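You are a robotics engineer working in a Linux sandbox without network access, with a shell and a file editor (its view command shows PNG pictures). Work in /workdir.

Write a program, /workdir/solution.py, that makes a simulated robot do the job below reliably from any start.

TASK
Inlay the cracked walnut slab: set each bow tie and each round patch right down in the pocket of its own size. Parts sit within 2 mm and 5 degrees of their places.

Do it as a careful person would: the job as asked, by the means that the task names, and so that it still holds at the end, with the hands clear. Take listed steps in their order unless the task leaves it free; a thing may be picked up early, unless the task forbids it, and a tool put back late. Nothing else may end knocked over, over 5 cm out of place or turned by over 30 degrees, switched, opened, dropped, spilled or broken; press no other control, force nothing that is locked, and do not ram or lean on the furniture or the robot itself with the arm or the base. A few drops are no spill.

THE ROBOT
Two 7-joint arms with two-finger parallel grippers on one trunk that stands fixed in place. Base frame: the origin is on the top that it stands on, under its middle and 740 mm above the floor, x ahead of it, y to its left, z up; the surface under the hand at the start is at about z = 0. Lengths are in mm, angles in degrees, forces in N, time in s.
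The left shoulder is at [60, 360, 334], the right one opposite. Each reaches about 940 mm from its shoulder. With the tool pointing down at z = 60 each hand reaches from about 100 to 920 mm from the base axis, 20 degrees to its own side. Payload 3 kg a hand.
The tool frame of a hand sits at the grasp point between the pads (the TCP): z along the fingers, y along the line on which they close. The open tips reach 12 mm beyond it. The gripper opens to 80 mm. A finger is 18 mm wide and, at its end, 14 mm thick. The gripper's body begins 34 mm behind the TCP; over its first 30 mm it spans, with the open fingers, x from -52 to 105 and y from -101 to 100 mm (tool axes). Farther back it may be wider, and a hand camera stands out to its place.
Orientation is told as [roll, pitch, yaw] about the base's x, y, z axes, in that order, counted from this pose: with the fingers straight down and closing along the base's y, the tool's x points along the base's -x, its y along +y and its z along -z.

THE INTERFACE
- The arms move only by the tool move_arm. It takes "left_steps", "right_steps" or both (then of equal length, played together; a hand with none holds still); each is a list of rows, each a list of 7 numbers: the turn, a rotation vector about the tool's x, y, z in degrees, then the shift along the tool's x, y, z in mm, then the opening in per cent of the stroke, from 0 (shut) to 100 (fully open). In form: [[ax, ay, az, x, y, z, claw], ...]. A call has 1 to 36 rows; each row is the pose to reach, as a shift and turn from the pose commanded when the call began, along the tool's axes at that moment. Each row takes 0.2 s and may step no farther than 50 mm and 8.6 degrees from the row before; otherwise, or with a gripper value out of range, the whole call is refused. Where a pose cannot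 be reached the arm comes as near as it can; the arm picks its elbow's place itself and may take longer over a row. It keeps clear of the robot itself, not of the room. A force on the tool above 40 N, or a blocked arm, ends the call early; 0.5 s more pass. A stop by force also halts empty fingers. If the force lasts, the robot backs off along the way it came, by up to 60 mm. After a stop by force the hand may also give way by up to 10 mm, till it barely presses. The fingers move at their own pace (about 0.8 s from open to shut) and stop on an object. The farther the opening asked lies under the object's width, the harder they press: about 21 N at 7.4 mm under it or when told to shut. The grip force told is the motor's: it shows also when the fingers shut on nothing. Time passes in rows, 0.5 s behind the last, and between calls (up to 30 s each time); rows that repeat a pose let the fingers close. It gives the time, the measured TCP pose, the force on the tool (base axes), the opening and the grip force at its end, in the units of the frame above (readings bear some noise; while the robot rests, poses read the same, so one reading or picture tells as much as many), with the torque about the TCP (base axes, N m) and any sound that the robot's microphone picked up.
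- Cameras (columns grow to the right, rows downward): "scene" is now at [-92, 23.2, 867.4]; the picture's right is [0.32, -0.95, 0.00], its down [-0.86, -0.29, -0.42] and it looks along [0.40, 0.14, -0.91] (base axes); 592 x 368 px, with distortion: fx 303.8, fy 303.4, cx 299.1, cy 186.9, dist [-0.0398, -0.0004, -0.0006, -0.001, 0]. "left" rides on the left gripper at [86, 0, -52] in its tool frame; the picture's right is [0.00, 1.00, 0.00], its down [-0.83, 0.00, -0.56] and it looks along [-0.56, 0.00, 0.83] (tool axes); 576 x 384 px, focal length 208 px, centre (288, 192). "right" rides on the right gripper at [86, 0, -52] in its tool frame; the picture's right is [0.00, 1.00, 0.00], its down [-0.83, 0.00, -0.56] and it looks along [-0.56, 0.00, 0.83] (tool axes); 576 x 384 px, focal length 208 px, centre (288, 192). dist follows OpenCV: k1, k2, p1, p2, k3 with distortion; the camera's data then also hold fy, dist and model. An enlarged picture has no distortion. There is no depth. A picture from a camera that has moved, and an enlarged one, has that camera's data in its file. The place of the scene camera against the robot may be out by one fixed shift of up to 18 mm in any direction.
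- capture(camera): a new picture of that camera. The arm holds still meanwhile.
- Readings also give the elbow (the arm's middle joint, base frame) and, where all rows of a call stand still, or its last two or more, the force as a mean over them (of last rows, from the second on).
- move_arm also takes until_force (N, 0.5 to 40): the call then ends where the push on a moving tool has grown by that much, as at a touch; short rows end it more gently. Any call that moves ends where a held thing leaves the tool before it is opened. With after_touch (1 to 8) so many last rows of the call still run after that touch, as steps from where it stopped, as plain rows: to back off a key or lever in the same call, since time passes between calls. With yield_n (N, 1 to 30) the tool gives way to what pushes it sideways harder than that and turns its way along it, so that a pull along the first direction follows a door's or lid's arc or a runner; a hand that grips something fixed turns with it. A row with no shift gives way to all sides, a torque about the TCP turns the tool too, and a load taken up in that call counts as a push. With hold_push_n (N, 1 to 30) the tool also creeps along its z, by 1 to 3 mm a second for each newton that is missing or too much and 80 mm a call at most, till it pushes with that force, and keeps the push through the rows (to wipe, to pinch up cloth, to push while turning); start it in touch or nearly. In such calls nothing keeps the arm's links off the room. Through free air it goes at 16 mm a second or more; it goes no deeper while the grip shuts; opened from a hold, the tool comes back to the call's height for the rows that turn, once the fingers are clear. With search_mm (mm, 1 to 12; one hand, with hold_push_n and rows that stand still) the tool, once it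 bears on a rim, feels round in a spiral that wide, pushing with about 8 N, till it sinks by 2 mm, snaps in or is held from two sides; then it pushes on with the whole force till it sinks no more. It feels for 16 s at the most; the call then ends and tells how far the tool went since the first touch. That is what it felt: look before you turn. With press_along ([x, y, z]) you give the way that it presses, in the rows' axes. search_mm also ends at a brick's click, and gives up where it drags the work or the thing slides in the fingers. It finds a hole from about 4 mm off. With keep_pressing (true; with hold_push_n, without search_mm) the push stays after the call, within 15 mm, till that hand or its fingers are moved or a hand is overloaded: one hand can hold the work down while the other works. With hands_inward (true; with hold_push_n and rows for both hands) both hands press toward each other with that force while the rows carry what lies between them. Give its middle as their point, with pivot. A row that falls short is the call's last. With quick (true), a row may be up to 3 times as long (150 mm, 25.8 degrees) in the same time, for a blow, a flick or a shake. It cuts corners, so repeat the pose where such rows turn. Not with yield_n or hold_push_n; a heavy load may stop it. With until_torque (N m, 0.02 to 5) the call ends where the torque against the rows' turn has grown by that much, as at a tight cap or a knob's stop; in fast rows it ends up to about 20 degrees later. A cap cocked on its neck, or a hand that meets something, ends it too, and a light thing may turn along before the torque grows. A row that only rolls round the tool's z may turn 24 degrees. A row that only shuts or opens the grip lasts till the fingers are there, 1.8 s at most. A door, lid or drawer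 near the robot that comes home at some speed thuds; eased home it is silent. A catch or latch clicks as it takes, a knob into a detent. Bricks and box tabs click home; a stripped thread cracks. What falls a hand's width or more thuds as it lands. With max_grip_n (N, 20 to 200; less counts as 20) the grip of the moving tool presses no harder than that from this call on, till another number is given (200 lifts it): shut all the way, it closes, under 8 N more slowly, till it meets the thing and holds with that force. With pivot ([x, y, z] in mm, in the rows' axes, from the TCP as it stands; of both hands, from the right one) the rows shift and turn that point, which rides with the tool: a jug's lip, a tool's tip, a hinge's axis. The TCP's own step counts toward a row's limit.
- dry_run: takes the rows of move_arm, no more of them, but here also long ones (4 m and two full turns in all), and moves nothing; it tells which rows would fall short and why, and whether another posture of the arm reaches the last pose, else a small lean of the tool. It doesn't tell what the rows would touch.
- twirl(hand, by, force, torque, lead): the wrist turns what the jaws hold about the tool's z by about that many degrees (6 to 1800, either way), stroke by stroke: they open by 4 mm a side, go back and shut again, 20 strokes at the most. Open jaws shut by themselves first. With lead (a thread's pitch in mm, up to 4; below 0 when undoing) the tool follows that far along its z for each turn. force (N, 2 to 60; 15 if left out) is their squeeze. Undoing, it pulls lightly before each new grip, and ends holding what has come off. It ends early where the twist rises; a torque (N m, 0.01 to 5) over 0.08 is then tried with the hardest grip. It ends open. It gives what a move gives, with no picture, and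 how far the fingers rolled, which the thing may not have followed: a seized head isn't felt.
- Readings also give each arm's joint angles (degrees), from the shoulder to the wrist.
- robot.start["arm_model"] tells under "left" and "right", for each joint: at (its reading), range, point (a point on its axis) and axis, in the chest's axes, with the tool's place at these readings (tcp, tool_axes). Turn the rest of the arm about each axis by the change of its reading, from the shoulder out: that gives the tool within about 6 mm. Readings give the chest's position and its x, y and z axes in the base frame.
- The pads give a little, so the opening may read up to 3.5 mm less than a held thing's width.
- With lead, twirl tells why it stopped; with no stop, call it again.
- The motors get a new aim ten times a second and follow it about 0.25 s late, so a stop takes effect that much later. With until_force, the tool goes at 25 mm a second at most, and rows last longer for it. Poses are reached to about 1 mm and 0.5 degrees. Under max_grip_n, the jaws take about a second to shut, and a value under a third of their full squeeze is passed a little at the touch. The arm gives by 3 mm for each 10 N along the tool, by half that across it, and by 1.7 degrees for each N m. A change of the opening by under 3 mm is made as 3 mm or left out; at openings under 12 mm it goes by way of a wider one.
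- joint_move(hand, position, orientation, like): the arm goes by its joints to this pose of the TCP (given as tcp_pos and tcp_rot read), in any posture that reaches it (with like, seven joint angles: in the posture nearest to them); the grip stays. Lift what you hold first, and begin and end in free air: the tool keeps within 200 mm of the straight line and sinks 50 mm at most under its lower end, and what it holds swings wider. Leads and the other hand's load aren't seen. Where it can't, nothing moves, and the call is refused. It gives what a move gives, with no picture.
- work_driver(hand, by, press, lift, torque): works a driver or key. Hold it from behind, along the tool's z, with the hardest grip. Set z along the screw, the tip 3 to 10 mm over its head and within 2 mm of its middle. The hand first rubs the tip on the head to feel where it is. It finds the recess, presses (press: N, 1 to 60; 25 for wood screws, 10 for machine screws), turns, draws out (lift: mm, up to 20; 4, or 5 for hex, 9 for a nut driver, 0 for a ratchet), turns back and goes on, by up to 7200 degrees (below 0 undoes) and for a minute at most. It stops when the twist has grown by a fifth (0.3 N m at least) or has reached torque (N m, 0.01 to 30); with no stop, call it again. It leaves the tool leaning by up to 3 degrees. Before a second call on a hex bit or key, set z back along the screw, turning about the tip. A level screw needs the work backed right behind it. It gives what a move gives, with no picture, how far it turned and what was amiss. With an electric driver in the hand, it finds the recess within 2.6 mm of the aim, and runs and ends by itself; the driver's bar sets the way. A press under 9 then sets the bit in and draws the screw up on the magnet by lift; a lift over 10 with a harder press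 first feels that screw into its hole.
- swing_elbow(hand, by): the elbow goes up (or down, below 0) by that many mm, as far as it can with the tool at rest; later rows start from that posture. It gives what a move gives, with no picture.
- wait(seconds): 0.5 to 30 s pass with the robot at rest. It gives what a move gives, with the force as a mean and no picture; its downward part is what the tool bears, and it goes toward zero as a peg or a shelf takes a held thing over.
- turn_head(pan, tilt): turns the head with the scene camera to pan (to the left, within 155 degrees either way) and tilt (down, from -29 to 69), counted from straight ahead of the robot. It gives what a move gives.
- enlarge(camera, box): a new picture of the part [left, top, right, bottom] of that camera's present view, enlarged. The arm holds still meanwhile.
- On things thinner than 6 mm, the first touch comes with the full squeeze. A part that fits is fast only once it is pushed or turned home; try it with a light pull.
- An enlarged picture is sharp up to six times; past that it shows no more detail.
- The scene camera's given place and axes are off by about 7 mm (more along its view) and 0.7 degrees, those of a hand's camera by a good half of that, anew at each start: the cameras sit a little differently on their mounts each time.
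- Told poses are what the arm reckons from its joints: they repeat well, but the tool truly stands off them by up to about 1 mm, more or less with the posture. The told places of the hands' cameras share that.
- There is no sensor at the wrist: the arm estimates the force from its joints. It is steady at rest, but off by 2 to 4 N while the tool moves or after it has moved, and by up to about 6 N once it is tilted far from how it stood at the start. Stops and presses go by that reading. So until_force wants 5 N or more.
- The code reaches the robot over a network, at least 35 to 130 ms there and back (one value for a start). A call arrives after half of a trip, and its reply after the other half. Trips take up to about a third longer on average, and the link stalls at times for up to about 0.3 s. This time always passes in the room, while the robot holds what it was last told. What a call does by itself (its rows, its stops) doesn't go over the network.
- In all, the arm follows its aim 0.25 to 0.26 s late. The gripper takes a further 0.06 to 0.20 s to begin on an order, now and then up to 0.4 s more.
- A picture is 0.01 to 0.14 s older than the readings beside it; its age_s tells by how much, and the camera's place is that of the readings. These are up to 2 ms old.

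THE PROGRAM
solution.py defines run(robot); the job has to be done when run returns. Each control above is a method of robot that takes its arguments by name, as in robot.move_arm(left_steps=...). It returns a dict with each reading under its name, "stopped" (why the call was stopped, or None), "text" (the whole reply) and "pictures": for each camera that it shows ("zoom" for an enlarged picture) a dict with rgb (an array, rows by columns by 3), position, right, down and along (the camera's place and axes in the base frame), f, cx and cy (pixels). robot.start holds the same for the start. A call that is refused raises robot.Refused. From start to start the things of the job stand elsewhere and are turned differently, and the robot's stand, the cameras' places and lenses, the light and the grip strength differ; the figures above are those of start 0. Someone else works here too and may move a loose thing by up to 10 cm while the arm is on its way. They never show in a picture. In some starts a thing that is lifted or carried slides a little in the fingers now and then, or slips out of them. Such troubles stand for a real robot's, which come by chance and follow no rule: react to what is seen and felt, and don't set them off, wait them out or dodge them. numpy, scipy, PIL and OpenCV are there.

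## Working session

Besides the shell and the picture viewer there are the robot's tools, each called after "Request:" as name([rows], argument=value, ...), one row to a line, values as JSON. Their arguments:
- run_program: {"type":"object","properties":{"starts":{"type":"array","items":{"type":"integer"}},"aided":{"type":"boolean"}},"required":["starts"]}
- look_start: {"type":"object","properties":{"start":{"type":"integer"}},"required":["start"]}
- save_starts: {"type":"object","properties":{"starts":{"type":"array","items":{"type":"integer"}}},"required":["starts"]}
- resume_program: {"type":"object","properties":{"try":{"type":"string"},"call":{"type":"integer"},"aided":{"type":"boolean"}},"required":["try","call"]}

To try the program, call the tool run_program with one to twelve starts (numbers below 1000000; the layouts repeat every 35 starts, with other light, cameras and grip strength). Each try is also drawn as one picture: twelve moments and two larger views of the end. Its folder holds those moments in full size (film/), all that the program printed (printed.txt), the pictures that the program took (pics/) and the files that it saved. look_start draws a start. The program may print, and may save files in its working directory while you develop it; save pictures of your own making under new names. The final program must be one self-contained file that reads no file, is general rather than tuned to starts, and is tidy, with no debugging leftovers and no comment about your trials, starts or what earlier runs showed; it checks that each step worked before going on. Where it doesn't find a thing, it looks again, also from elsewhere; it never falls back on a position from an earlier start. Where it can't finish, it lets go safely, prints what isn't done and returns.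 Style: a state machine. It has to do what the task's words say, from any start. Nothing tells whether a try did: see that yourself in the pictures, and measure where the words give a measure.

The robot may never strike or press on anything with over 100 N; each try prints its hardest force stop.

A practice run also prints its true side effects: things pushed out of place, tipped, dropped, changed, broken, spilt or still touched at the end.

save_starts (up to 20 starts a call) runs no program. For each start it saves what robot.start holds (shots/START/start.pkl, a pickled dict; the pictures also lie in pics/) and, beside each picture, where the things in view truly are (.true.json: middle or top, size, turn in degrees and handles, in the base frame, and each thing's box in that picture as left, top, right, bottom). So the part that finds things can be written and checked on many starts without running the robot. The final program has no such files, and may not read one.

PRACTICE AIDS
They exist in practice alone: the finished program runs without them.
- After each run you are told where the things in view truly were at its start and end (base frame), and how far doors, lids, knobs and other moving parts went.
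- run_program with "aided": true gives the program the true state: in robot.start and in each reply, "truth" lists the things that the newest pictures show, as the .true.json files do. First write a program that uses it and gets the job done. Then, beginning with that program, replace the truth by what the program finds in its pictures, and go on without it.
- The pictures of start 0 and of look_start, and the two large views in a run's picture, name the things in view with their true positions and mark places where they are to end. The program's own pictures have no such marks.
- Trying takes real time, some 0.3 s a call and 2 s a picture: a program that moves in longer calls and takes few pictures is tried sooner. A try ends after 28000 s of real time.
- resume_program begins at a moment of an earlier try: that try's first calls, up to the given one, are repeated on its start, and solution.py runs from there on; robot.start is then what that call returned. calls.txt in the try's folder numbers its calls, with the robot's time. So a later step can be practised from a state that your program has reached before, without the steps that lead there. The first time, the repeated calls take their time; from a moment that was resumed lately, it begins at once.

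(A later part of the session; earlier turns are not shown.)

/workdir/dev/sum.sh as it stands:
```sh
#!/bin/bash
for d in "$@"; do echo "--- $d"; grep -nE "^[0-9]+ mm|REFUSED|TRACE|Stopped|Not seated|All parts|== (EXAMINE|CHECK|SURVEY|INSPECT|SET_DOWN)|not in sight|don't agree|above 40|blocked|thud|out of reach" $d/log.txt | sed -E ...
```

Request:
run_program(starts=[48,49,50,53,54,56,57,58,59,60,61,64])

```text
start 48: the program ran to its end; ended at 703 s after 502 calls; force stops 0; side effects: none; picture: runs/028_start48/film.png
truly, at the start (base frame, mm): maple bow tie middle [280.0, -535.0, 11.0], turned -108.0 degrees; maple bow tie middle [127.0, 71.0, 11.0], turned -83.0 degrees; maple bow tie middle [343.0, 111.0, 11.0], turned -88.0 degrees; maple bow tie middle [423.0, -513.0, 11.0], turned -76.0 degrees; maple bow tie middle [451.0, 137.0, 11.0], turned -115.0 degrees; maple bow tie middle [276.0, 116.0, 11.0], turned -104.0 degrees; maple bow tie middle [368.0, -482.0, 11.0], turned -80.0 degrees; round red patch middle [240.0, 228.0, 11.0], turned -119.0 degrees; round red patch middle [362.0, -569.0, 11.0], turned 24.0 degrees; round red patch middle [401.0, 240.0, 11.0], turned 96.0 degrees; round red patch middle [54.0, 181.0, 11.0], turned 161.0 degrees; leaflet middle [614.0, -160.0, 133.0], turned -91.0 degrees; cracked walnut slab middle [310.0, -190.0, 21.0], turned -90.0 degrees
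truly, at the end (base frame, mm): maple bow tie middle [304.0, 7.0, 40.0], turned -176.0 degrees; maple bow tie middle [316.0, -52.0, 40.0], turned 172.0 degrees; maple bow tie middle [324.0, -162.0, 40.0], turned 175.0 degrees; maple bow tie middle [319.0, -108.0, 40.0], turned 7.0 degrees; maple bow tie middle [338.0, -268.0, 40.0], turned 168.0 degrees; maple bow tie middle [337.0, -216.0, 40.0], turned 10.0 degrees; maple bow tie middle [336.0, -366.0, 40.0], turned -15.0 degrees; maple bow tie middle [334.0, -318.0, 40.0], turned -172.0 degrees; round red patch middle [232.0, -60.0, 40.0], turned -89.0 degrees; round red patch middle [384.0, -325.0, 40.0], turned 179.0 degrees; round red patch middle [242.0, -240.0, 40.0], turned -6.0 degrees; round red patch middle [240.0, -380.0, 40.0], turned 157.0 degrees; round red patch middle [393.0, -85.0, 40.0], turned -78.0 degrees; cracked walnut slab middle [310.0, -190.0, 21.0], turned -90.0 degrees; leaflet middle [614.0, -160.0, 133.0], turned -91.0 degrees; foot holder middle [457.0, 760.0, 11.0], turned -90.0 degrees

start 49: the program ran to its end; ended at 776 s after 540 calls; force stops 0; side effects: none; picture: runs/028_start49/film.png
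truly, at the start (base frame, mm): maple bow tie middle [320.0, -275.0, 11.0], turned -99.0 degrees; maple bow tie middle [223.0, 378.0, 11.0], turned -104.0 degrees; maple bow tie middle [388.0, 387.0, 11.0], turned -61.0 degrees; maple bow tie middle [563.0, -228.0, 11.0], turned -123.0 degrees; maple bow tie middle [195.0, -270.0, 11.0], turned -119.0 degrees; maple bow tie middle [502.0, 381.0, 11.0], turned -67.0 degrees; maple bow tie middle [297.0, 370.0, 11.0], turned -131.0 degrees; maple bow tie middle [401.0, -254.0, 11.0], turned -68.0 degrees; round red patch middle [328.0, 479.0, 11.0], turned -103.0 degrees; round red patch middle [360.0, -418.0, 11.0], turned -65.0 degrees; round red patch middle [387.0, -320.0, 11.0], turned -7.0 degrees; round red patch middle [429.0, 476.0, 11.0], turned 53.0 degrees; round red patch middle [248.0, 501.0, 11.0], turned 107.0 degrees; leaflet middle [665.0, 40.0, 133.0], turned -91.0 degrees
truly, at the end (base frame, mm): maple bow tie middle [354.0, 257.0, 40.0], turned 4.0 degrees; maple bow tie middle [552.0, 166.0, 11.0], turned -88.0 degrees; maple bow tie middle [374.0, 88.0, 40.0], turned 175.0 degrees; maple bow tie middle [369.0, 142.0, 40.0], turned -173.0 degrees; maple bow tie middle [388.0, -18.0, 40.0], turned 168.0 degrees; maple bow tie middle [387.0, 34.0, 40.0], turned -170.0 degrees; maple bow tie middle [384.0, -68.0, 40.0], turned 8.0 degrees; maple bow tie middle [386.0, -116.0, 40.0], turned 165.0 degrees; round red patch middle [282.0, 190.0, 40.0], turned -162.0 degrees; round red patch middle [434.0, -75.0, 40.0], turned -125.0 degrees; round red patch middle [292.0, 10.0, 40.0], turned -67.0 degrees; round red patch middle [290.0, -130.0, 40.0], turned 173.0 degrees; round red patch middle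 [443.0, 165.0, 40.0], turned -101.0 degrees; cracked walnut slab middle [360.0, 60.0, 21.0], turned -90.0 degrees; leaflet middle [665.0, 40.0, 133.0], turned -91.0 degrees

start 50: the program ran to its end; ended at 708 s after 500 calls; force stops 0; side effects: none; picture: runs/028_start50/film.png
truly, at the start (base frame, mm): maple bow tie middle [280.0, -509.0, 11.0], turned -73.0 degrees; maple bow tie middle [117.0, 121.0, 11.0], turned -96.0 degrees; maple bow tie middle [221.0, 161.0, 11.0], turned -85.0 degrees; maple bow tie middle [430.0, -496.0, 11.0], turned -89.0 degrees; maple bow tie middle [467.0, 99.0, 11.0], turned -95.0 degrees; maple bow tie middle [356.0, 135.0, 11.0], turned -78.0 degrees; maple bow tie middle [347.0, -504.0, 11.0], turned -92.0 degrees; round red patch middle [276.0, 204.0, 11.0], turned -76.0 degrees; round red patch middle [263.0, -595.0, 11.0], turned -65.0 degrees; round red patch middle [409.0, -602.0, 11.0], turned 42.0 degrees; round red patch middle [467.0, 225.0, 11.0], turned 42.0 degrees; round red patch middle [65.0, 185.0, 11.0], turned -162.0 degrees; leaflet middle [614.0, -206.0, 133.0], turned -90.0 degrees; cracked walnut slab middle [310.0, -190.0, 21.0], turned -90.0 degrees
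truly, at the end (base frame, mm): maple bow tie middle [304.0, 7.0, 40.0], turned 4.0 degrees; maple bow tie middle [316.0, -52.0, 40.0], turned -8.0 degrees; maple bow tie middle [319.0, -108.0, 40.0], turned 7.0 degrees; maple bow tie middle [324.0, -162.0, 40.0], turned -5.0 degrees; maple bow tie middle [337.0, -216.0, 40.0], turned -170.0 degrees; maple bow tie middle [339.0, -268.0, 40.0], turned 168.0 degrees; maple bow tie middle [336.0, -366.0, 40.0], turned -15.0 degrees; maple bow tie middle [333.0, -318.0, 40.0], turned -172.0 degrees; round red patch middle [232.0, -60.0, 40.0], turned -106.0 degrees; round red patch middle [384.0, -325.0, 40.0], turned -35.0 degrees; round red patch middle [242.0, -240.0, 40.0], turned 12.0 degrees; round red patch middle [240.0, -380.0, 40.0], turned -108.0 degrees; round red patch middle [393.0, -85.0, 40.0], turned -73.0 degrees; cracked walnut slab middle [310.0, -190.0, 21.0], turned -90.0 degrees; leaflet middle [614.0, -206.0, 133.0], turned -90.0 degrees; foot holder middle [457.0, 760.0, 11.0], turned -90.0 degrees

start 53: the program ran to its end; ended at 740 s after 531 calls; force stops 0; side effects: none; picture: runs/028_start53/film.png
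truly, at the start (base frame, mm): maple bow tie middle [274.0, -563.0, 11.0], turned -92.0 degrees; maple bow tie middle [141.0, 143.0, 11.0], turned -101.0 degrees; maple bow tie middle [322.0, 117.0, 11.0], turned -84.0 degrees; maple bow tie middle [438.0, -534.0, 11.0], turned -98.0 degrees; maple bow tie middle [392.0, 107.0, 11.0], turned -83.0 degrees; maple bow tie middle [198.0, 110.0, 11.0], turned -114.0 degrees; maple bow tie middle [356.0, -495.0, 11.0], turned -62.0 degrees; round red patch middle [228.0, 196.0, 11.0], turned -91.0 degrees; round red patch middle [363.0, 253.0, 11.0], turned 37.0 degrees; round red patch middle [218.0, 277.0, 11.0], turned 27.0 degrees; leaflet middle [590.0, -147.0, 133.0], turned -95.0 degrees; cracked walnut slab middle [310.0, -190.0, 21.0], turned -90.0 degrees
truly, at the end (base frame, mm): maple bow tie middle [304.0, 7.0, 40.0], turned -176.0 degrees; maple bow tie middle [316.0, -52.0, 40.0], turned 172.0 degrees; maple bow tie middle [324.0, -162.0, 40.0], turned -5.0 degrees; maple bow tie middle [320.0, -108.0, 40.0], turned -173.0 degrees; maple bow tie middle [337.0, -216.0, 40.0], turned 10.0 degrees; maple bow tie middle [338.0, -268.0, 40.0], turned 168.0 degrees; maple bow tie middle [334.0, -318.0, 40.0], turned 8.0 degrees; maple bow tie middle [336.0, -366.0, 40.0], turned -15.0 degrees; round red patch middle [232.0, -60.0, 40.0], turned 59.0 degrees; round red patch middle [384.0, -325.0, 40.0], turned 107.0 degrees; round red patch middle [242.0, -240.0, 40.0], turned -179.0 degrees; round red patch middle [240.0, -380.0, 40.0], turned 97.0 degrees; round red patch middle [393.0, -85.0, 40.0], turned 147.0 degrees; cracked walnut slab middle [310.0, -190.0, 21.0], turned -90.0 degrees; leaflet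 middle [590.0, -147.0, 133.0], turned -95.0 degrees; foot holder middle [457.0, 760.0, 11.0], turned -90.0 degrees

start 54: the program ran to its end; ended at 787 s after 562 calls; force stops 0; side effects: none; picture: runs/028_start54/film.png
truly, at the start (base frame, mm): maple bow tie middle [261.0, -246.0, 11.0], turned -80.0 degrees; maple bow tie middle [332.0, 441.0, 11.0], turned -70.0 degrees; maple bow tie middle [397.0, -192.0, 11.0], turned -98.0 degrees; maple bow tie middle [137.0, -192.0, 11.0], turned -58.0 degrees; maple bow tie middle [405.0, 455.0, 11.0], turned -107.0 degrees; maple bow tie middle [274.0, 408.0, 11.0], turned -82.0 degrees; maple bow tie middle [322.0, -184.0, 11.0], turned -109.0 degrees; round red patch middle [284.0, 519.0, 11.0], turned -7.0 degrees; round red patch middle [292.0, -377.0, 11.0], turned 36.0 degrees; round red patch middle [400.0, -292.0, 11.0], turned -16.0 degrees; round red patch middle [423.0, 517.0, 11.0], turned 55.0 degrees; round red patch middle [313.0, 571.0, 11.0], turned -13.0 degrees; leaflet middle [586.0, 204.0, 133.0], turned -87.0 degrees
truly, at the end (base frame, mm): maple bow tie middle [304.0, 307.0, 40.0], turned 4.0 degrees; maple bow tie middle [316.0, 248.0, 40.0], turned -8.0 degrees; maple bow tie middle [319.0, 192.0, 40.0], turned 7.0 degrees; maple bow tie middle [324.0, 138.0, 40.0], turned -5.0 degrees; maple bow tie middle [337.0, 84.0, 40.0], turned 10.0 degrees; maple bow tie middle [339.0, 32.0, 40.0], turned -12.0 degrees; maple bow tie middle [336.0, -66.0, 40.0], turned 165.0 degrees; maple bow tie middle [334.0, -18.0, 40.0], turned -172.0 degrees; round red patch middle [232.0, 240.0, 40.0], turned 23.0 degrees; round red patch middle [384.0, -25.0,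 40.0], turned 125.0 degrees; round red patch middle [242.0, 60.0, 40.0], turned 35.0 degrees; round red patch middle [240.0, -80.0, 40.0], turned -35.0 degrees; round red patch middle [393.0, 215.0, 40.0], turned 77.0 degrees; cracked walnut slab middle [310.0, 110.0, 21.0], turned -90.0 degrees; leaflet middle [586.0, 204.0, 133.0], turned -87.0 degrees

start 56: the program ran to its end; ended at 897 s after 607 calls; force stops 0; side effects: none; picture: runs/028_start56/film.png
truly, at the start (base frame, mm): maple bow tie middle [310.0, -289.0, 11.0], turned -82.0 degrees; maple bow tie middle [164.0, 267.0, 11.0], turned -108.0 degrees; maple bow tie middle [246.0, 371.0, 11.0], turned -114.0 degrees; maple bow tie middle [517.0, -239.0, 11.0], turned -62.0 degrees; maple bow tie middle [201.0, -277.0, 11.0], turned -95.0 degrees; maple bow tie middle [422.0, 396.0, 11.0], turned -81.0 degrees; maple bow tie middle [355.0, 362.0, 11.0], turned -121.0 degrees; maple bow tie middle [439.0, -251.0, 11.0], turned -96.0 degrees; round red patch middle [317.0, 431.0, 11.0], turned -76.0 degrees; round red patch middle [120.0, -246.0, 11.0], turned 68.0 degrees; round red patch middle [368.0, -249.0, 11.0], turned 1.0 degrees; round red patch middle [446.0, 465.0, 11.0], turned 85.0 degrees; leaflet middle [629.0, 55.0, 133.0], turned -85.0 degrees; cracked walnut slab middle [360.0, 60.0, 21.0], turned -90.0 degrees
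truly, at the end (base frame, mm): maple bow tie middle [354.0, 257.0, 40.0], turned 4.0 degrees; maple bow tie middle [366.0, 198.0, 40.0], turned 172.0 degrees; maple bow tie middle [369.0, 142.0, 40.0], turned 7.0 degrees; maple bow tie middle [374.0, 88.0, 40.0], turned -5.0 degrees; maple bow tie middle [388.0, -18.0, 40.0], turned -12.0 degrees; maple bow tie middle [387.0, 34.0, 40.0], turned -170.0 degrees; maple bow tie middle [383.0, -68.0, 40.0], turned 8.0 degrees; maple bow tie middle [386.0, -116.0, 40.0], turned 165.0 degrees; round red patch middle [282.0, 190.0, 40.0], turned 75.0 degrees; round red patch middle [434.0, -75.0, 40.0], turned 129.0 degrees; round red patch middle [292.0, 10.0, 40.0], turned -33.0 degrees; round red patch middle [290.0, -130.0, 40.0], turned 85.0 degrees; round red patch middle [443.0, 165.0, 40.0], turned 126.0 degrees; cracked walnut slab middle [360.0, 60.0, 21.0], turned -90.0 degrees; leaflet middle [629.0, 55.0, 133.0], turned -85.0 degrees

start 57: the program ran to its end; ended at 929 s after 635 calls; force stops 0; side effects: none; picture: runs/028_start57/film.png
truly, at the start (base frame, mm): maple bow tie middle [327.0, -287.0, 11.0], turned -105.0 degrees; maple bow tie middle [254.0, 380.0, 11.0], turned -106.0 degrees; maple bow tie middle [374.0, 381.0, 11.0], turned -88.0 degrees; maple bow tie middle [464.0, -304.0, 11.0], turned -79.0 degrees; maple bow tie middle [168.0, -209.0, 11.0], turned -82.0 degrees; maple bow tie middle [465.0, 370.0, 11.0], turned -111.0 degrees; maple bow tie middle [319.0, 346.0, 11.0], turned -97.0 degrees; maple bow tie middle [526.0, -188.0, 11.0], turned -106.0 degrees; round red patch middle [309.0, 472.0, 11.0], turned -89.0 degrees; round red patch middle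 [260.0, -315.0, 11.0], turned -53.0 degrees; round red patch middle [400.0, -329.0, 11.0], turned -11.0 degrees; round red patch middle [465.0, 496.0, 11.0], turned 29.0 degrees; round red patch middle [253.0, 517.0, 11.0], turned 126.0 degrees; leaflet middle [615.0, 139.0, 133.0], turned -90.0 degrees; cracked walnut slab middle [360.0, 60.0, 21.0], turned -90.0 degrees
truly, at the end (base frame, mm): maple bow tie middle [354.0, 257.0, 40.0], turned 4.0 degrees; maple bow tie middle [366.0, 198.0, 40.0], turned 172.0 degrees; maple bow tie middle [369.0, 142.0, 40.0], turned -173.0 degrees; maple bow tie middle [374.0, 88.0, 40.0], turned -5.0 degrees; maple bow tie middle [388.0, -18.0, 40.0], turned 168.0 degrees; maple bow tie middle [387.0, 34.0, 40.0], turned 10.0 degrees; maple bow tie middle [383.0, -68.0, 40.0], turned -172.0 degrees; maple bow tie middle [386.0, -116.0, 40.0], turned 165.0 degrees; round red patch middle [282.0, 190.0, 40.0], turned -6.0 degrees; round red patch middle [434.0, -75.0, 40.0], turned 128.0 degrees; round red patch middle [292.0, 10.0, 40.0], turned 170.0 degrees; round red patch middle [290.0, -130.0, 40.0], turned -151.0 degrees; round red patch middle [443.0, 165.0, 40.0], turned 156.0 degrees; cracked walnut slab middle [360.0, 60.0, 21.0], turned -90.0 degrees; leaflet middle [615.0, 139.0, 133.0], turned -90.0 degrees

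start 58: the program ran to its end; ended at 716 s after 505 calls; force stops 0; side effects: none; picture: runs/028_start58/film.png
truly, at the start (base frame, mm): maple bow tie middle [291.0, -516.0, 11.0], turned -96.0 degrees; maple bow tie middle [84.0, 83.0, 11.0], turned -83.0 degrees; maple bow tie middle [466.0, 124.0, 11.0], turned -117.0 degrees; maple bow tie middle [420.0, -551.0, 11.0], turned -86.0 degrees; maple bow tie middle [384.0, 174.0, 11.0], turned -103.0 degrees; maple bow tie middle [171.0, 115.0, 11.0], turned -131.0 degrees; maple bow tie middle [342.0, -495.0, 11.0], turned -96.0 degrees; round red patch middle [327.0, 102.0, 11.0], turned -119.0 degrees; round red patch middle [354.0, -567.0, 11.0], turned -21.0 degrees; round red patch middle [269.0, 181.0, 11.0], turned 31.0 degrees; round red patch middle [67.0, 215.0, 11.0], turned 178.0 degrees; leaflet middle [588.0, -198.0, 133.0], turned -87.0 degrees; cracked walnut slab middle [310.0, -190.0, 21.0], turned -90.0 degrees
truly, at the end (base frame, mm): maple bow tie middle [304.0, 7.0, 40.0], turned 4.0 degrees; maple bow tie middle [316.0, -52.0, 40.0], turned -8.0 degrees; maple bow tie middle [324.0, -162.0, 40.0], turned -5.0 degrees; maple bow tie middle [319.0, -108.0, 40.0], turned 7.0 degrees; maple bow tie middle [339.0, -268.0, 40.0], turned -12.0 degrees; maple bow tie middle [337.0, -216.0, 40.0], turned 10.0 degrees; maple bow tie middle [336.0, -366.0, 40.0], turned 165.0 degrees; maple bow tie middle [334.0, -318.0, 40.0], turned -172.0 degrees; round red patch middle [232.0, -60.0, 40.0], turned 1.0 degrees; round red patch middle [384.0, -325.0, 40.0], turned 94.0 degrees; round red patch middle [242.0, -240.0, 40.0], turned 69.0 degrees; round red patch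 middle [393.0, -85.0, 40.0], turned 1.0 degrees; round red patch middle [240.0, -380.0, 40.0], turned 179.0 degrees; cracked walnut slab middle [310.0, -190.0, 21.0], turned -90.0 degrees; leaflet middle [588.0, -198.0, 133.0], turned -87.0 degrees; foot holder middle [457.0, 760.0, 11.0], turned -90.0 degrees

start 59: the program ran to its end; ended at 695 s after 492 calls; force stops 0; side effects: none; picture: runs/028_start59/film.png
truly, at the start (base frame, mm): maple bow tie middle [326.0, -205.0, 11.0], turned -79.0 degrees; maple bow tie middle [401.0, 466.0, 11.0], turned -85.0 degrees; maple bow tie middle [558.0, -56.0, 11.0], turned -98.0 degrees; maple bow tie middle [157.0, -133.0, 11.0], turned -107.0 degrees; maple bow tie middle [474.0, 483.0, 11.0], turned -105.0 degrees; maple bow tie middle [498.0, -149.0, 11.0], turned -100.0 degrees; round red patch middle [189.0, -236.0, 11.0], turned -20.0 degrees; round red patch middle [445.0, -134.0, 11.0], turned 44.0 degrees; round red patch middle [367.0, 548.0, 11.0], turned 91.0 degrees; round red patch middle [358.0, 620.0, 11.0], turned -67.0 degrees; leaflet middle [652.0, 223.0, 133.0], turned -84.0 degrees; cracked walnut slab middle [360.0, 160.0, 21.0], turned -90.0 degrees
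truly, at the end (base frame, mm): maple bow tie middle [354.0, 357.0, 40.0], turned -176.0 degrees; maple bow tie middle [366.0, 298.0, 40.0], turned -8.0 degrees; maple bow tie middle [374.0, 188.0, 40.0], turned -5.0 degrees; maple bow tie middle [369.0, 242.0, 40.0], turned 7.0 degrees; maple bow tie middle [388.0, 82.0, 40.0], turned 168.0 degrees; maple bow tie middle [387.0, 134.0, 40.0], turned -170.0 degrees; maple bow tie middle [384.0, 32.0, 40.0], turned -172.0 degrees; maple bow tie middle [386.0, -16.0, 40.0], turned 165.0 degrees; round red patch middle [282.0, 290.0, 40.0], turned -43.0 degrees; round red patch middle [434.0, 25.0, 40.0], turned -140.0 degrees; round red patch middle [292.0, 110.0, 40.0], turned -166.0 degrees; round red patch middle [443.0, 265.0, 40.0], turned 121.0 degrees; round red patch middle [290.0, -30.0, 40.0], turned 52.0 degrees; cracked walnut slab middle [360.0, 160.0, 21.0], turned -90.0 degrees; leaflet middle [652.0, 223.0, 133.0], turned -84.0 degrees

start 60: the program ran to its end; ended at 740 s after 502 calls; force stops 0; side effects: none; picture: runs/028_start60/film.png
truly, at the start (base frame, mm): maple bow tie middle [326.0, -420.0, 11.0], turned -71.0 degrees; maple bow tie middle [177.0, 245.0, 11.0], turned -65.0 degrees; maple bow tie middle [246.0, 290.0, 11.0], turned -76.0 degrees; maple bow tie middle [514.0, -374.0, 11.0], turned -86.0 degrees; maple bow tie middle [172.0, -284.0, 11.0], turned -85.0 degrees; maple bow tie middle [390.0, 279.0, 11.0], turned -108.0 degrees; maple bow tie middle [333.0, 309.0, 11.0], turned -73.0 degrees; maple bow tie middle [396.0, -329.0, 11.0], turned -103.0 degrees; round red patch middle [294.0, 376.0, 11.0], turned -103.0 degrees; round red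 patch middle [252.0, -374.0, 11.0], turned -35.0 degrees; round red patch middle [415.0, -465.0, 11.0], turned -2.0 degrees; round red patch middle [438.0, 361.0, 11.0], turned 66.0 degrees; round red patch middle [345.0, 426.0, 11.0], turned 75.0 degrees; leaflet middle [643.0, -92.0, 133.0], turned -87.0 degrees; cracked walnut slab middle [360.0, -40.0, 21.0], turned -90.0 degrees
truly, at the end (base frame, mm): maple bow tie middle [354.0, 157.0, 40.0], turned 4.0 degrees; maple bow tie middle [366.0, 98.0, 40.0], turned 172.0 degrees; maple bow tie middle [369.0, 42.0, 40.0], turned -173.0 degrees; maple bow tie middle [374.0, -12.0, 40.0], turned 175.0 degrees; maple bow tie middle [388.0, -118.0, 40.0], turned -12.0 degrees; maple bow tie middle [387.0, -66.0, 40.0], turned 10.0 degrees; maple bow tie middle [384.0, -168.0, 40.0], turned -172.0 degrees; maple bow tie middle [386.0, -216.0, 40.0], turned 165.0 degrees; round red patch middle [282.0, 90.0, 40.0], turned -73.0 degrees; round red patch middle [434.0, -175.0, 40.0], turned -36.0 degrees; round red patch middle [292.0, -90.0, 40.0], turned 88.0 degrees; round red patch middle [290.0, -230.0, 40.0], turned -114.0 degrees; round red patch middle [443.0, 65.0, 40.0], turned 166.0 degrees; cracked walnut slab middle [360.0, -40.0, 21.0], turned -90.0 degrees; leaflet middle [643.0, -92.0, 133.0], turned -87.0 degrees

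start 61: the program ran to its end; ended at 720 s after 484 calls; force stops 0; side effects: none; picture: runs/028_start61/film.png
truly, at the start (base frame, mm): maple bow tie middle [327.0, -256.0, 11.0], turned -109.0 degrees; maple bow tie middle [204.0, 388.0, 11.0], turned -96.0 degrees; maple bow tie middle [380.0, 391.0, 11.0], turned -74.0 degrees; maple bow tie middle [519.0, -257.0, 11.0], turned -74.0 degrees; maple bow tie middle [210.0, -243.0, 11.0], turned -107.0 degrees; maple bow tie middle [469.0, 402.0, 11.0], turned -87.0 degrees; maple bow tie middle [280.0, 382.0, 11.0], turned -79.0 degrees; maple bow tie middle [445.0, -278.0, 11.0], turned -61.0 degrees; round red patch middle [284.0, 477.0, 11.0], turned -83.0 degrees; round red patch middle [249.0, -334.0, 11.0], turned -38.0 degrees; round red patch middle [332.0, -363.0, 11.0], turned 37.0 degrees; round red patch middle [518.0, 370.0, 11.0], turned 30.0 degrees; round red patch middle [263.0, 527.0, 11.0], turned -129.0 degrees; leaflet middle [652.0, 33.0, 133.0], turned -85.0 degrees; cracked walnut slab middle [360.0, 60.0, 21.0], turned -90.0 degrees
truly, at the end (base frame, mm): maple bow tie middle [354.0, 257.0, 40.0], turned 4.0 degrees; maple bow tie middle [366.0, 198.0, 40.0], turned -8.0 degrees; maple bow tie middle [369.0, 142.0, 40.0], turned -173.0 degrees; maple bow tie middle [374.0, 88.0, 40.0], turned 175.0 degrees; maple bow tie middle [387.0, 34.0, 40.0], turned -170.0 degrees; maple bow tie middle [388.0, -18.0, 40.0], turned 168.0 degrees; maple bow tie middle [384.0, -68.0, 40.0], turned 8.0 degrees; maple bow tie middle [386.0, -116.0, 40.0], turned 165.0 degrees; round red patch middle [282.0, 190.0, 40.0], turned -143.0 degrees; round red patch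 middle [434.0, -75.0, 40.0], turned -68.0 degrees; round red patch middle [292.0, 10.0, 40.0], turned 7.0 degrees; round red patch middle [290.0, -130.0, 40.0], turned 30.0 degrees; round red patch middle [443.0, 165.0, 40.0], turned -159.0 degrees; cracked walnut slab middle [360.0, 60.0, 21.0], turned -90.0 degrees; leaflet middle [652.0, 33.0, 133.0], turned -85.0 degrees

start 64: the program ran to its end; ended at 792 s after 544 calls; force stops 0; side effects: none; picture: runs/028_start64/film.png
truly, at the start (base frame, mm): maple bow tie middle [278.0, -564.0, 11.0], turned -99.0 degrees; maple bow tie middle [115.0, 19.0, 11.0], turned -99.0 degrees; maple bow tie middle [346.0, 132.0, 11.0], turned -96.0 degrees; maple bow tie middle [407.0, -517.0, 11.0], turned -91.0 degrees; maple bow tie middle [434.0, 125.0, 11.0], turned -31.0 degrees; maple bow tie middle [238.0, 103.0, 11.0], turned -132.0 degrees; maple bow tie middle [351.0, -503.0, 11.0], turned -89.0 degrees; round red patch middle [154.0, 167.0, 11.0], turned 123.0 degrees; round red patch middle [441.0, -594.0, 11.0], turned 40.0 degrees; round red patch middle [233.0, 160.0, 11.0], turned 88.0 degrees; round red patch middle [136.0, 224.0, 11.0], turned 83.0 degrees; leaflet middle [617.0, -186.0, 133.0], turned -87.0 degrees; cracked walnut slab middle [310.0, -190.0, 21.0], turned -90.0 degrees
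truly, at the end (base frame, mm): maple bow tie middle [304.0, 7.0, 40.0], turned -176.0 degrees; maple bow tie middle [316.0, -52.0, 40.0], turned 172.0 degrees; maple bow tie middle [324.0, -162.0, 40.0], turned 175.0 degrees; maple bow tie middle [319.0, -108.0, 40.0], turned 7.0 degrees; maple bow tie middle [338.0, -268.0, 40.0], turned -12.0 degrees; maple bow tie middle [337.0, -216.0, 40.0], turned -170.0 degrees; maple bow tie middle [336.0, -366.0, 40.0], turned 165.0 degrees; maple bow tie middle [334.0, -318.0, 40.0], turned 8.0 degrees; round red patch middle [232.0, -60.0, 40.0], turned 153.0 degrees; round red patch middle [384.0, -325.0, 40.0], turned -58.0 degrees; round red patch middle [242.0, -240.0, 40.0], turned -170.0 degrees; round red patch middle [240.0, -380.0, 40.0], turned 148.0 degrees; round red patch middle [393.0, -85.0, 40.0], turned -127.0 degrees; cracked walnut slab middle [310.0, -190.0, 21.0], turned -90.0 degrees; leaflet middle [617.0, -186.0, 133.0], turned -87.0 degrees; foot holder middle [457.0, 760.0, 11.0], turned -90.0 degrees
```

```bash
cd /workdir; dev/sum.sh runs/028_* | cut -c1-900; grep -h OFF runs/028_*/log.txt | head -20; grep -n "84 mm" runs/028_start49/log.txt
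```

```text
--- runs/028_start48
64:SURVEY |103:#77 REF it found no way there; no|107:#81 REF it found no way there; no|237:72 mm bow tie: no longer where it was|641:#441 REF it found no way there; no|668:#457 REF it found no way there; no|670:20 mm round patch: no way to it|726:INSPECT|734:All parts are seated.|
--- runs/028_start49
60:SURVEY |151:SET_DOWN|156:#117 t174.4 joint l  [421.9, 270.6, 261.7] [-8.6, 16.9, -5.0] F [-0.2, -0.9, -1.3] w 0.0 q [11, -16, -1, 145, 10, 68, 0] ['heard: thud', 'stopped |158:84 mm bow tie: slipped out of the fingers|167:84 mm bow tie: out of reach|312:SET_DOWN|656:20 mm round patch: slipped out of the fingers|681:SET_DOWN|733:INSPECT|738:SURVEY|765:84 mm bow tie: out of reach|767:INSPECT|771:SURVEY|798:84 mm bow tie: out of reach|800:INSPECT|805:Not seated: 84 mm bow tie|
--- runs/028_start50
62:SURVEY |325:SET_DOWN|725:INSPECT|733:All parts are seated.|
--- runs/028_start53
64:SURVEY |334:SET_DOWN|422:48 mm bow tie: no longer where it was|760:INSPECT|768:All parts are seated.|
--- runs/028_start54
62:SURVEY |138:#106 t148.0 move_ l  [305.1, 306.4, 79.3] [0.0, -0.4, 3.8] F [-0.6, 0.2, -0.2] w 28.0 q [132, 54, -85, 174, 91, 53, -37] ['left hand out of reach,|142:#109 t152.8 move_ l  [305.3, 306.6, 80.7] [0.0, -0.4, 3.8] F [-0.7, 0.1, -0.8] w 0.0 q [132, 53, -86, 174, 90, 52, -37] ['left hand out of reach, |162:SET_DOWN|198:84 mm bow tie: no longer where it was|357:SET_DOWN|428:SET_DOWN|680:25 mm round patch: slipped out of the fingers|829:INSPECT|835:All parts are seated.|
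--- runs/028_start56
61:SURVEY |149:84 mm bow tie: no longer where it was|266:SET_DOWN|383:SET_DOWN|420:60 mm bow tie: slipped out of the fingers|429:EXAMINE|643:SET_DOWN|646:#441 t676.0 move_ l {'until_force': 15} [119.3, -212.9, 29.1] [0.0, -30.3, -89.9] F [0.7, 0.9, 0.6] w 42.8 q [82, 38, -2, 133, -14, -22, 6] ['stop|647:30 mm round patch: no better place to put it down|739:25 mm round patch: slipped out of the fingers|748:EXAMINE|897:INSPECT|903:All parts are seated.|
--- runs/028_start57
63:SURVEY |155:SET_DOWN|270:72 mm bow tie: slipped out of the fingers|279:EXAMINE|329:SET_DOWN|460:SET_DOWN|464:60 mm bow tie: slipped out of the fingers|475:EXAMINE|508:SET_DOWN|578:#408 REF it found no way there; no|638:SET_DOWN|703:35 mm round patch: slipped out of the fingers|929:INSPECT|935:All parts are seated.|
--- runs/028_start58
63:SURVEY |336:SET_DOWN|727:INSPECT|735:All parts are seated.|
--- runs/028_start59
66:SURVEY |246:72 mm bow tie: no longer where it was|363:SET_DOWN|729:INSPECT|735:All parts are seated.|
--- runs/028_start60
62:SURVEY |144:SET_DOWN|256:#176 REF it found no way there; no|351:SET_DOWN|357:60 mm bow tie: slipped out of the fingers|367:EXAMINE|743:INSPECT|749:All parts are seated.|
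--- runs/028_start61
61:SURVEY |149:SET_DOWN|705:INSPECT|711:All parts are seated.|
--- runs/028_start64
65:SURVEY |150:SET_DOWN|363:SET_DOWN|398:60 mm bow tie: no longer where it was|780:INSPECT|788:All parts are seated.|
  OFF 4 mm 24 deg [ 80.  -2. -20. 145.  38.  29.  93.]
  OFF 17 mm 4 deg [ 54.  13. -74. 170.  64.  14.  25.]
  OFF 1 mm 21 deg [ 15.   0.   0. 161.  -0.  19.  42.]
  OFF 16 mm 4 deg [ 23.  75.  72.  82. -61.  66. -54.]
  OFF 4 mm 23 deg [ 12.  -1.  -6. 165.   1.  31.   5.]
  OFF 3 mm 21 deg [ 36.  -1.   2. 117.   8.  74.  35.]
  OFF 3 mm 24 deg [ 20.  -1.  40. 144.  40.  30.  91.]
  OFF 3 mm 26 deg [ 37.   1. -17. 162.  -1.  16.  46.]
  OFF 2 mm 37 deg [ 55.  -0. -22. 164.  -1.  16.  39.]
  OFF 2 mm 18 deg [ 65.   1. -35. 156.   1.  23.  -1.]
  OFF 4 mm 21 deg [ 18.   1.  -2. 168.  -1.  12. -13.]
  OFF 16 mm 10 deg [ 43.  16. -21. 159.   0.  -8.  23.]
  OFF 4 mm 19 deg [ 62.   2.  -9. 138.  30.  48.  63.]
  OFF 2 mm 22 deg [ 28.   1.   0. 161.   1.  19.   1.]
  OFF 2 mm 21 deg [ 32.   1.  -1. 154.   1.  25. -55.]
  OFF 2 mm 17 deg [ 93.   1. -33. 156.   1.  23.  -1.]
  OFF 1 mm 21 deg [-25.   0.  -1. 166.   1.  21. -87.]
  OFF 15 mm 4 deg [  74.   12.  -72.  170.   62.   13. -129.]
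  OFF 1 mm 16 deg [  2.  -0.  -7. 163.  -1.  27. -48.]
  OFF 2 mm 21 deg [ -17.    1.   27.  161. -149.  -27. -139.]
158:84 mm bow tie: slipped out of the fingers
167:84 mm bow tie: out of reach
765:84 mm bow tie: out of reach
798:84 mm bow tie: out of reach
805:Not seated: 84 mm bow tie
```

```bash
cd /workdir; sed -n '132,168p' runs/028_start49/log.txt | cut -c1-220; echo; sed -n '636,652p' runs/028_start56/log.txt | cut -c1-200; grep -h "thud" runs/02[2348]*/log.txt | cut -c1-110
```

```text
#101 t146.9 move_ l  [353.2, 257.5, 94.2] [0.1, -0.2, 4.6] F [0.0, -0.5, -0.1] w 0.0 q [127, 37, -88, 165, 73, 38, -24] 
== CHOOSE ('tie', 96)
  way left [221.2, 378.4, 24.1, -104.3] tilt 55 cost 200 w 17.4 33.4 taker right
== APPROACH ('tie', 84)
#102 t151.4 joint l  [413.3, 361.7, 144.5] [0.1, -0.2, 4.8] F [-0.2, -0.4, 0.1] w 0.0 q [111, 36, -100, 160, 57, 44, -35] 
#103 t153.8 joint l  [287.6, 354.4, 45.8] [-4.1, 34.6, 44.0] F [0.3, -1.7, -2.3] w 0.0 q [57, 17, -60, 164, 54, 51, -11] 
#104 t156.1 joint l  [289.5, 307.6, 98.3] [0.3, 54.8, 75.8] F [-0.5, -3.2, -3.1] w 0.0 q [8, 2, -23, 166, 54, 62, 11] 
#105 t158.1 joint l  [229.6, 412.1, 47.8] [-0.3, 55.0, 75.5] F [-0.3, -4.6, -3.3] w 0.0 q [-36, 15, -4, 163, 36, 58, 0] 
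#106 t159.5 move_ l  [229.8, 411.7, 48.0] [-0.2, 55.0, 75.5] F [-0.2, -4.8, -3.5] w 32.9 q [-36, 15, -4, 163, 36, 58, 0] 
#107 enlarge left pic28
  fit fit_part [221.5 377.6  10.3] 75.8 seen 1.0 agree 0.98
== PICK ('tie', 84)
#108 t161.0 move_ l {'until_force': 10} [226.4, 397.6, 39.0] [-0.2, 55.0, 75.5] F [-0.1, -3.1, -2.4] w 32.9 q [-35, 16, -3, 164, 39, 55, -1] 
#109 t162.7 move_ l {'until_force': 10} [221.3, 376.9, 23.8] [0.6, 55.2, 76.6] F [0.6, -3.9, -3.3] w 32.9 q [-34, 20, 0, 165, 44, 52, -3] 
#110 t164.1 move_ l  [221.2, 377.5, 24.1] [0.6, 55.2, 76.6] F [0.1, -3.7, -2.1] w 16.8 q [-34, 20, 0, 165, 44, 52, -3] 
#111 t165.3 move_ l  [229.7, 410.8, 48.2] [-0.1, 55.0, 75.5] F [0.4, -3.8, -3.1] w 16.8 q [-35, 15, -4, 163, 36, 58, 1] 
#112 enlarge left pic29
  fit measure_in_hand [228.6 410.3  35.2] 75.3 seen 0.47 agree 0.99
  inhand [-10.2   1.    8.1] [ 0.828  0.007 -0.561]
== SET_DOWN ('tie', 84)
#113 t169.9 joint l  [289.2, 408.7, 80.7] [-8.9, 47.1, 50.6] F [-0.5, -3.5, -2.8] w 16.8 q [-24, 7, -4, 159, 30, 60, 0] 
#114 t171.1 joint l  [345.2, 384.3, 124.8] [-11.6, 38.2, 31.0] F [1.0, -2.5, -2.1] w 16.8 q [-18, 0, 2, 154, 23, 62, 1] 
#115 t172.2 joint l  [390.7, 341.0, 181.1] [-11.9, 28.5, 13.8] F [1.5, -2.8, -2.0] w 15.4 q [-1, -7, -4, 150, 18, 64, 1] 
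#116 t173.3 joint l  [419.0, 283.4, 246.2] [-9.6, 18.9, -2.0] F [0.6, -1.8, -1.2] w 15.4 q [9, -14, -2, 146, 12, 67, 0] 
#117 t174.4 joint l  [421.9, 270.6, 261.7] [-8.6, 16.9, -5.0] F [-0.2, -0.9, -1.3] w 0.0 q [11, -16, -1, 145, 10, 68, 0] ['heard: thud', 'stopped (left hand): the held thing left the tool; the commanded pose is now the m
#118 t175.6 wait r {'seconds': 0.6} [490.2, -619.9, 429.7] [0.1, -0.1, -30.0] F [0.4, 0.0, -0.5] w 80.0 q [-28, -11, -3, 116, 0, 74, -1] 
84 mm bow tie: slipped out of the fingers
  cpu 3.3
== RECOVER ('tie', 84)
#119 t177.3 joint l  [448.1, 251.8, 281.2] [0.2, 29.9, -45.1] F [1.0, -0.8, 1.6] w 0.0 q [26, -5, -5, 130, -12, 83, -19] 
#120 t179.1 move_ l  [447.7, 252.2, 281.1] [0.2, 29.9, -45.0] F [1.0, -0.6, 2.0] w 79.6 q [26, -5, -5, 130, -12, 83, -19] 
#121 enlarge left pic30
  strays [] leaflet [667.9, 49.4, 26.5, 89.0]
  parts 12 [(84, [550.2, 167.4, 10.5, -87.8]), (72, [562.4, -228.0, 10.6, 57.1]), (72, [453.9, 372.3, 10.3, -61.3]), (60, [500.6, 383.0, 10.4, -66.8]), (60, [194.0, -270.1, 10.5, 61.3]), (48, [400.1, -254.3, 10.3, -68.7]
== CHOOSE ('tie', 84)
84 mm bow tie: out of reach
== CHOOSE ('tie', 84)

#434 t646.8 move_ l {'until_force': 10} [118.6, -227.0, 40.8] [0.1, -30.3, -89.9] F [-1.1, 4.3, -1.2] w 46.5 q [79, 37, 2, 132, -10, -19, 1] 
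#435 t648.4 move_ l {'until_force': 10} [117.9, -240.2, 18.4] [-0.2, -29.7, -90.3] F [1.3, 3.9, 0.2] w 46.5 q [79, 42, 3, 128, -10, -19, 0] 
#436 t649.7 move_ l  [118.0, -240.2, 18.6] [-0.1, -29.7, -90.3] F [1.3, 3.7, 0.4] w 28.9 q [79, 42, 3, 128, -10, -19, 0] 
#437 t650.9 move_ l  [118.6, -218.3, 55.5] [0.0, -30.3, -89.9] F [0.7, 1.6, -1.2] w 28.9 q [79, 34, 3, 134, -10, -19, 1] 
#438 enlarge left pic74
  fit measure_in_hand [ 117.9 -224.2   46.4] 0.4 seen 0.54 agree 1.0
  inhand [-0.5 -0.8 10.8] [-0.51  -0.001 -0.86 ]
== SET_DOWN ('round', 30)
#439 t673.5 move_ l {'until_force': 6} [118.8, -219.0, 18.4] [0.0, -30.3, -89.9] F [0.0, 3.5, 1.1] w 28.9 q [82, 40, -2, 131, -14, -22, 6] ['the left forearm leant on something, up to 4 N', 'stopped i
#440 t674.7 move_ l  [118.8, -219.0, 18.3] [0.0, -30.3, -89.9] F [-0.1, 3.3, 0.4] w 42.8 q [82, 40, -2, 131, -14, -22, 6] 
#441 t676.0 move_ l {'until_force': 15} [119.3, -212.9, 29.1] [0.0, -30.3, -89.9] F [0.7, 0.9, 0.6] w 42.8 q [82, 38, -2, 133, -14, -22, 6] ['stops so far: 1', "stopped in row 1 (left hand): the arm w
30 mm round patch: no better place to put it down
  cpu 20.2
== RECOVER ('round', 30)
#442 t678.4 joint l  [208.1, -127.8, 88.4] [-4.3, -16.6, -72.2] F [-0.9, 2.0, -0.4] w 42.8 q [53, 20, 16, 145, -10, 0, 5] ['stops so far: 1']
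#443 t679.9 joint l  [260.2, 14.3, 120.3] [0.0, -0.2, -60.1] F [-0.4, 3.3, -1.4] w 42.8 q [29, 1, 31, 156, -1, 23, 0] ['stops so far: 1']
#444 t681.1 joint l  [421.1, 91.1, 180.9] [1.4, 0.2, -37.8] F [0.4, 0.3, -0.5] w 42.8 q [18, -2, 20, 146, -1, 36, 0] ['stops so far: 1']
#117 t174.4 joint l  [421.9, 270.6, 261.7] [-8.6, 16.9, -5.0] F [-0.2, -0.9, -1.3] w 0.0 q [11, -16, -1, 145, 
```

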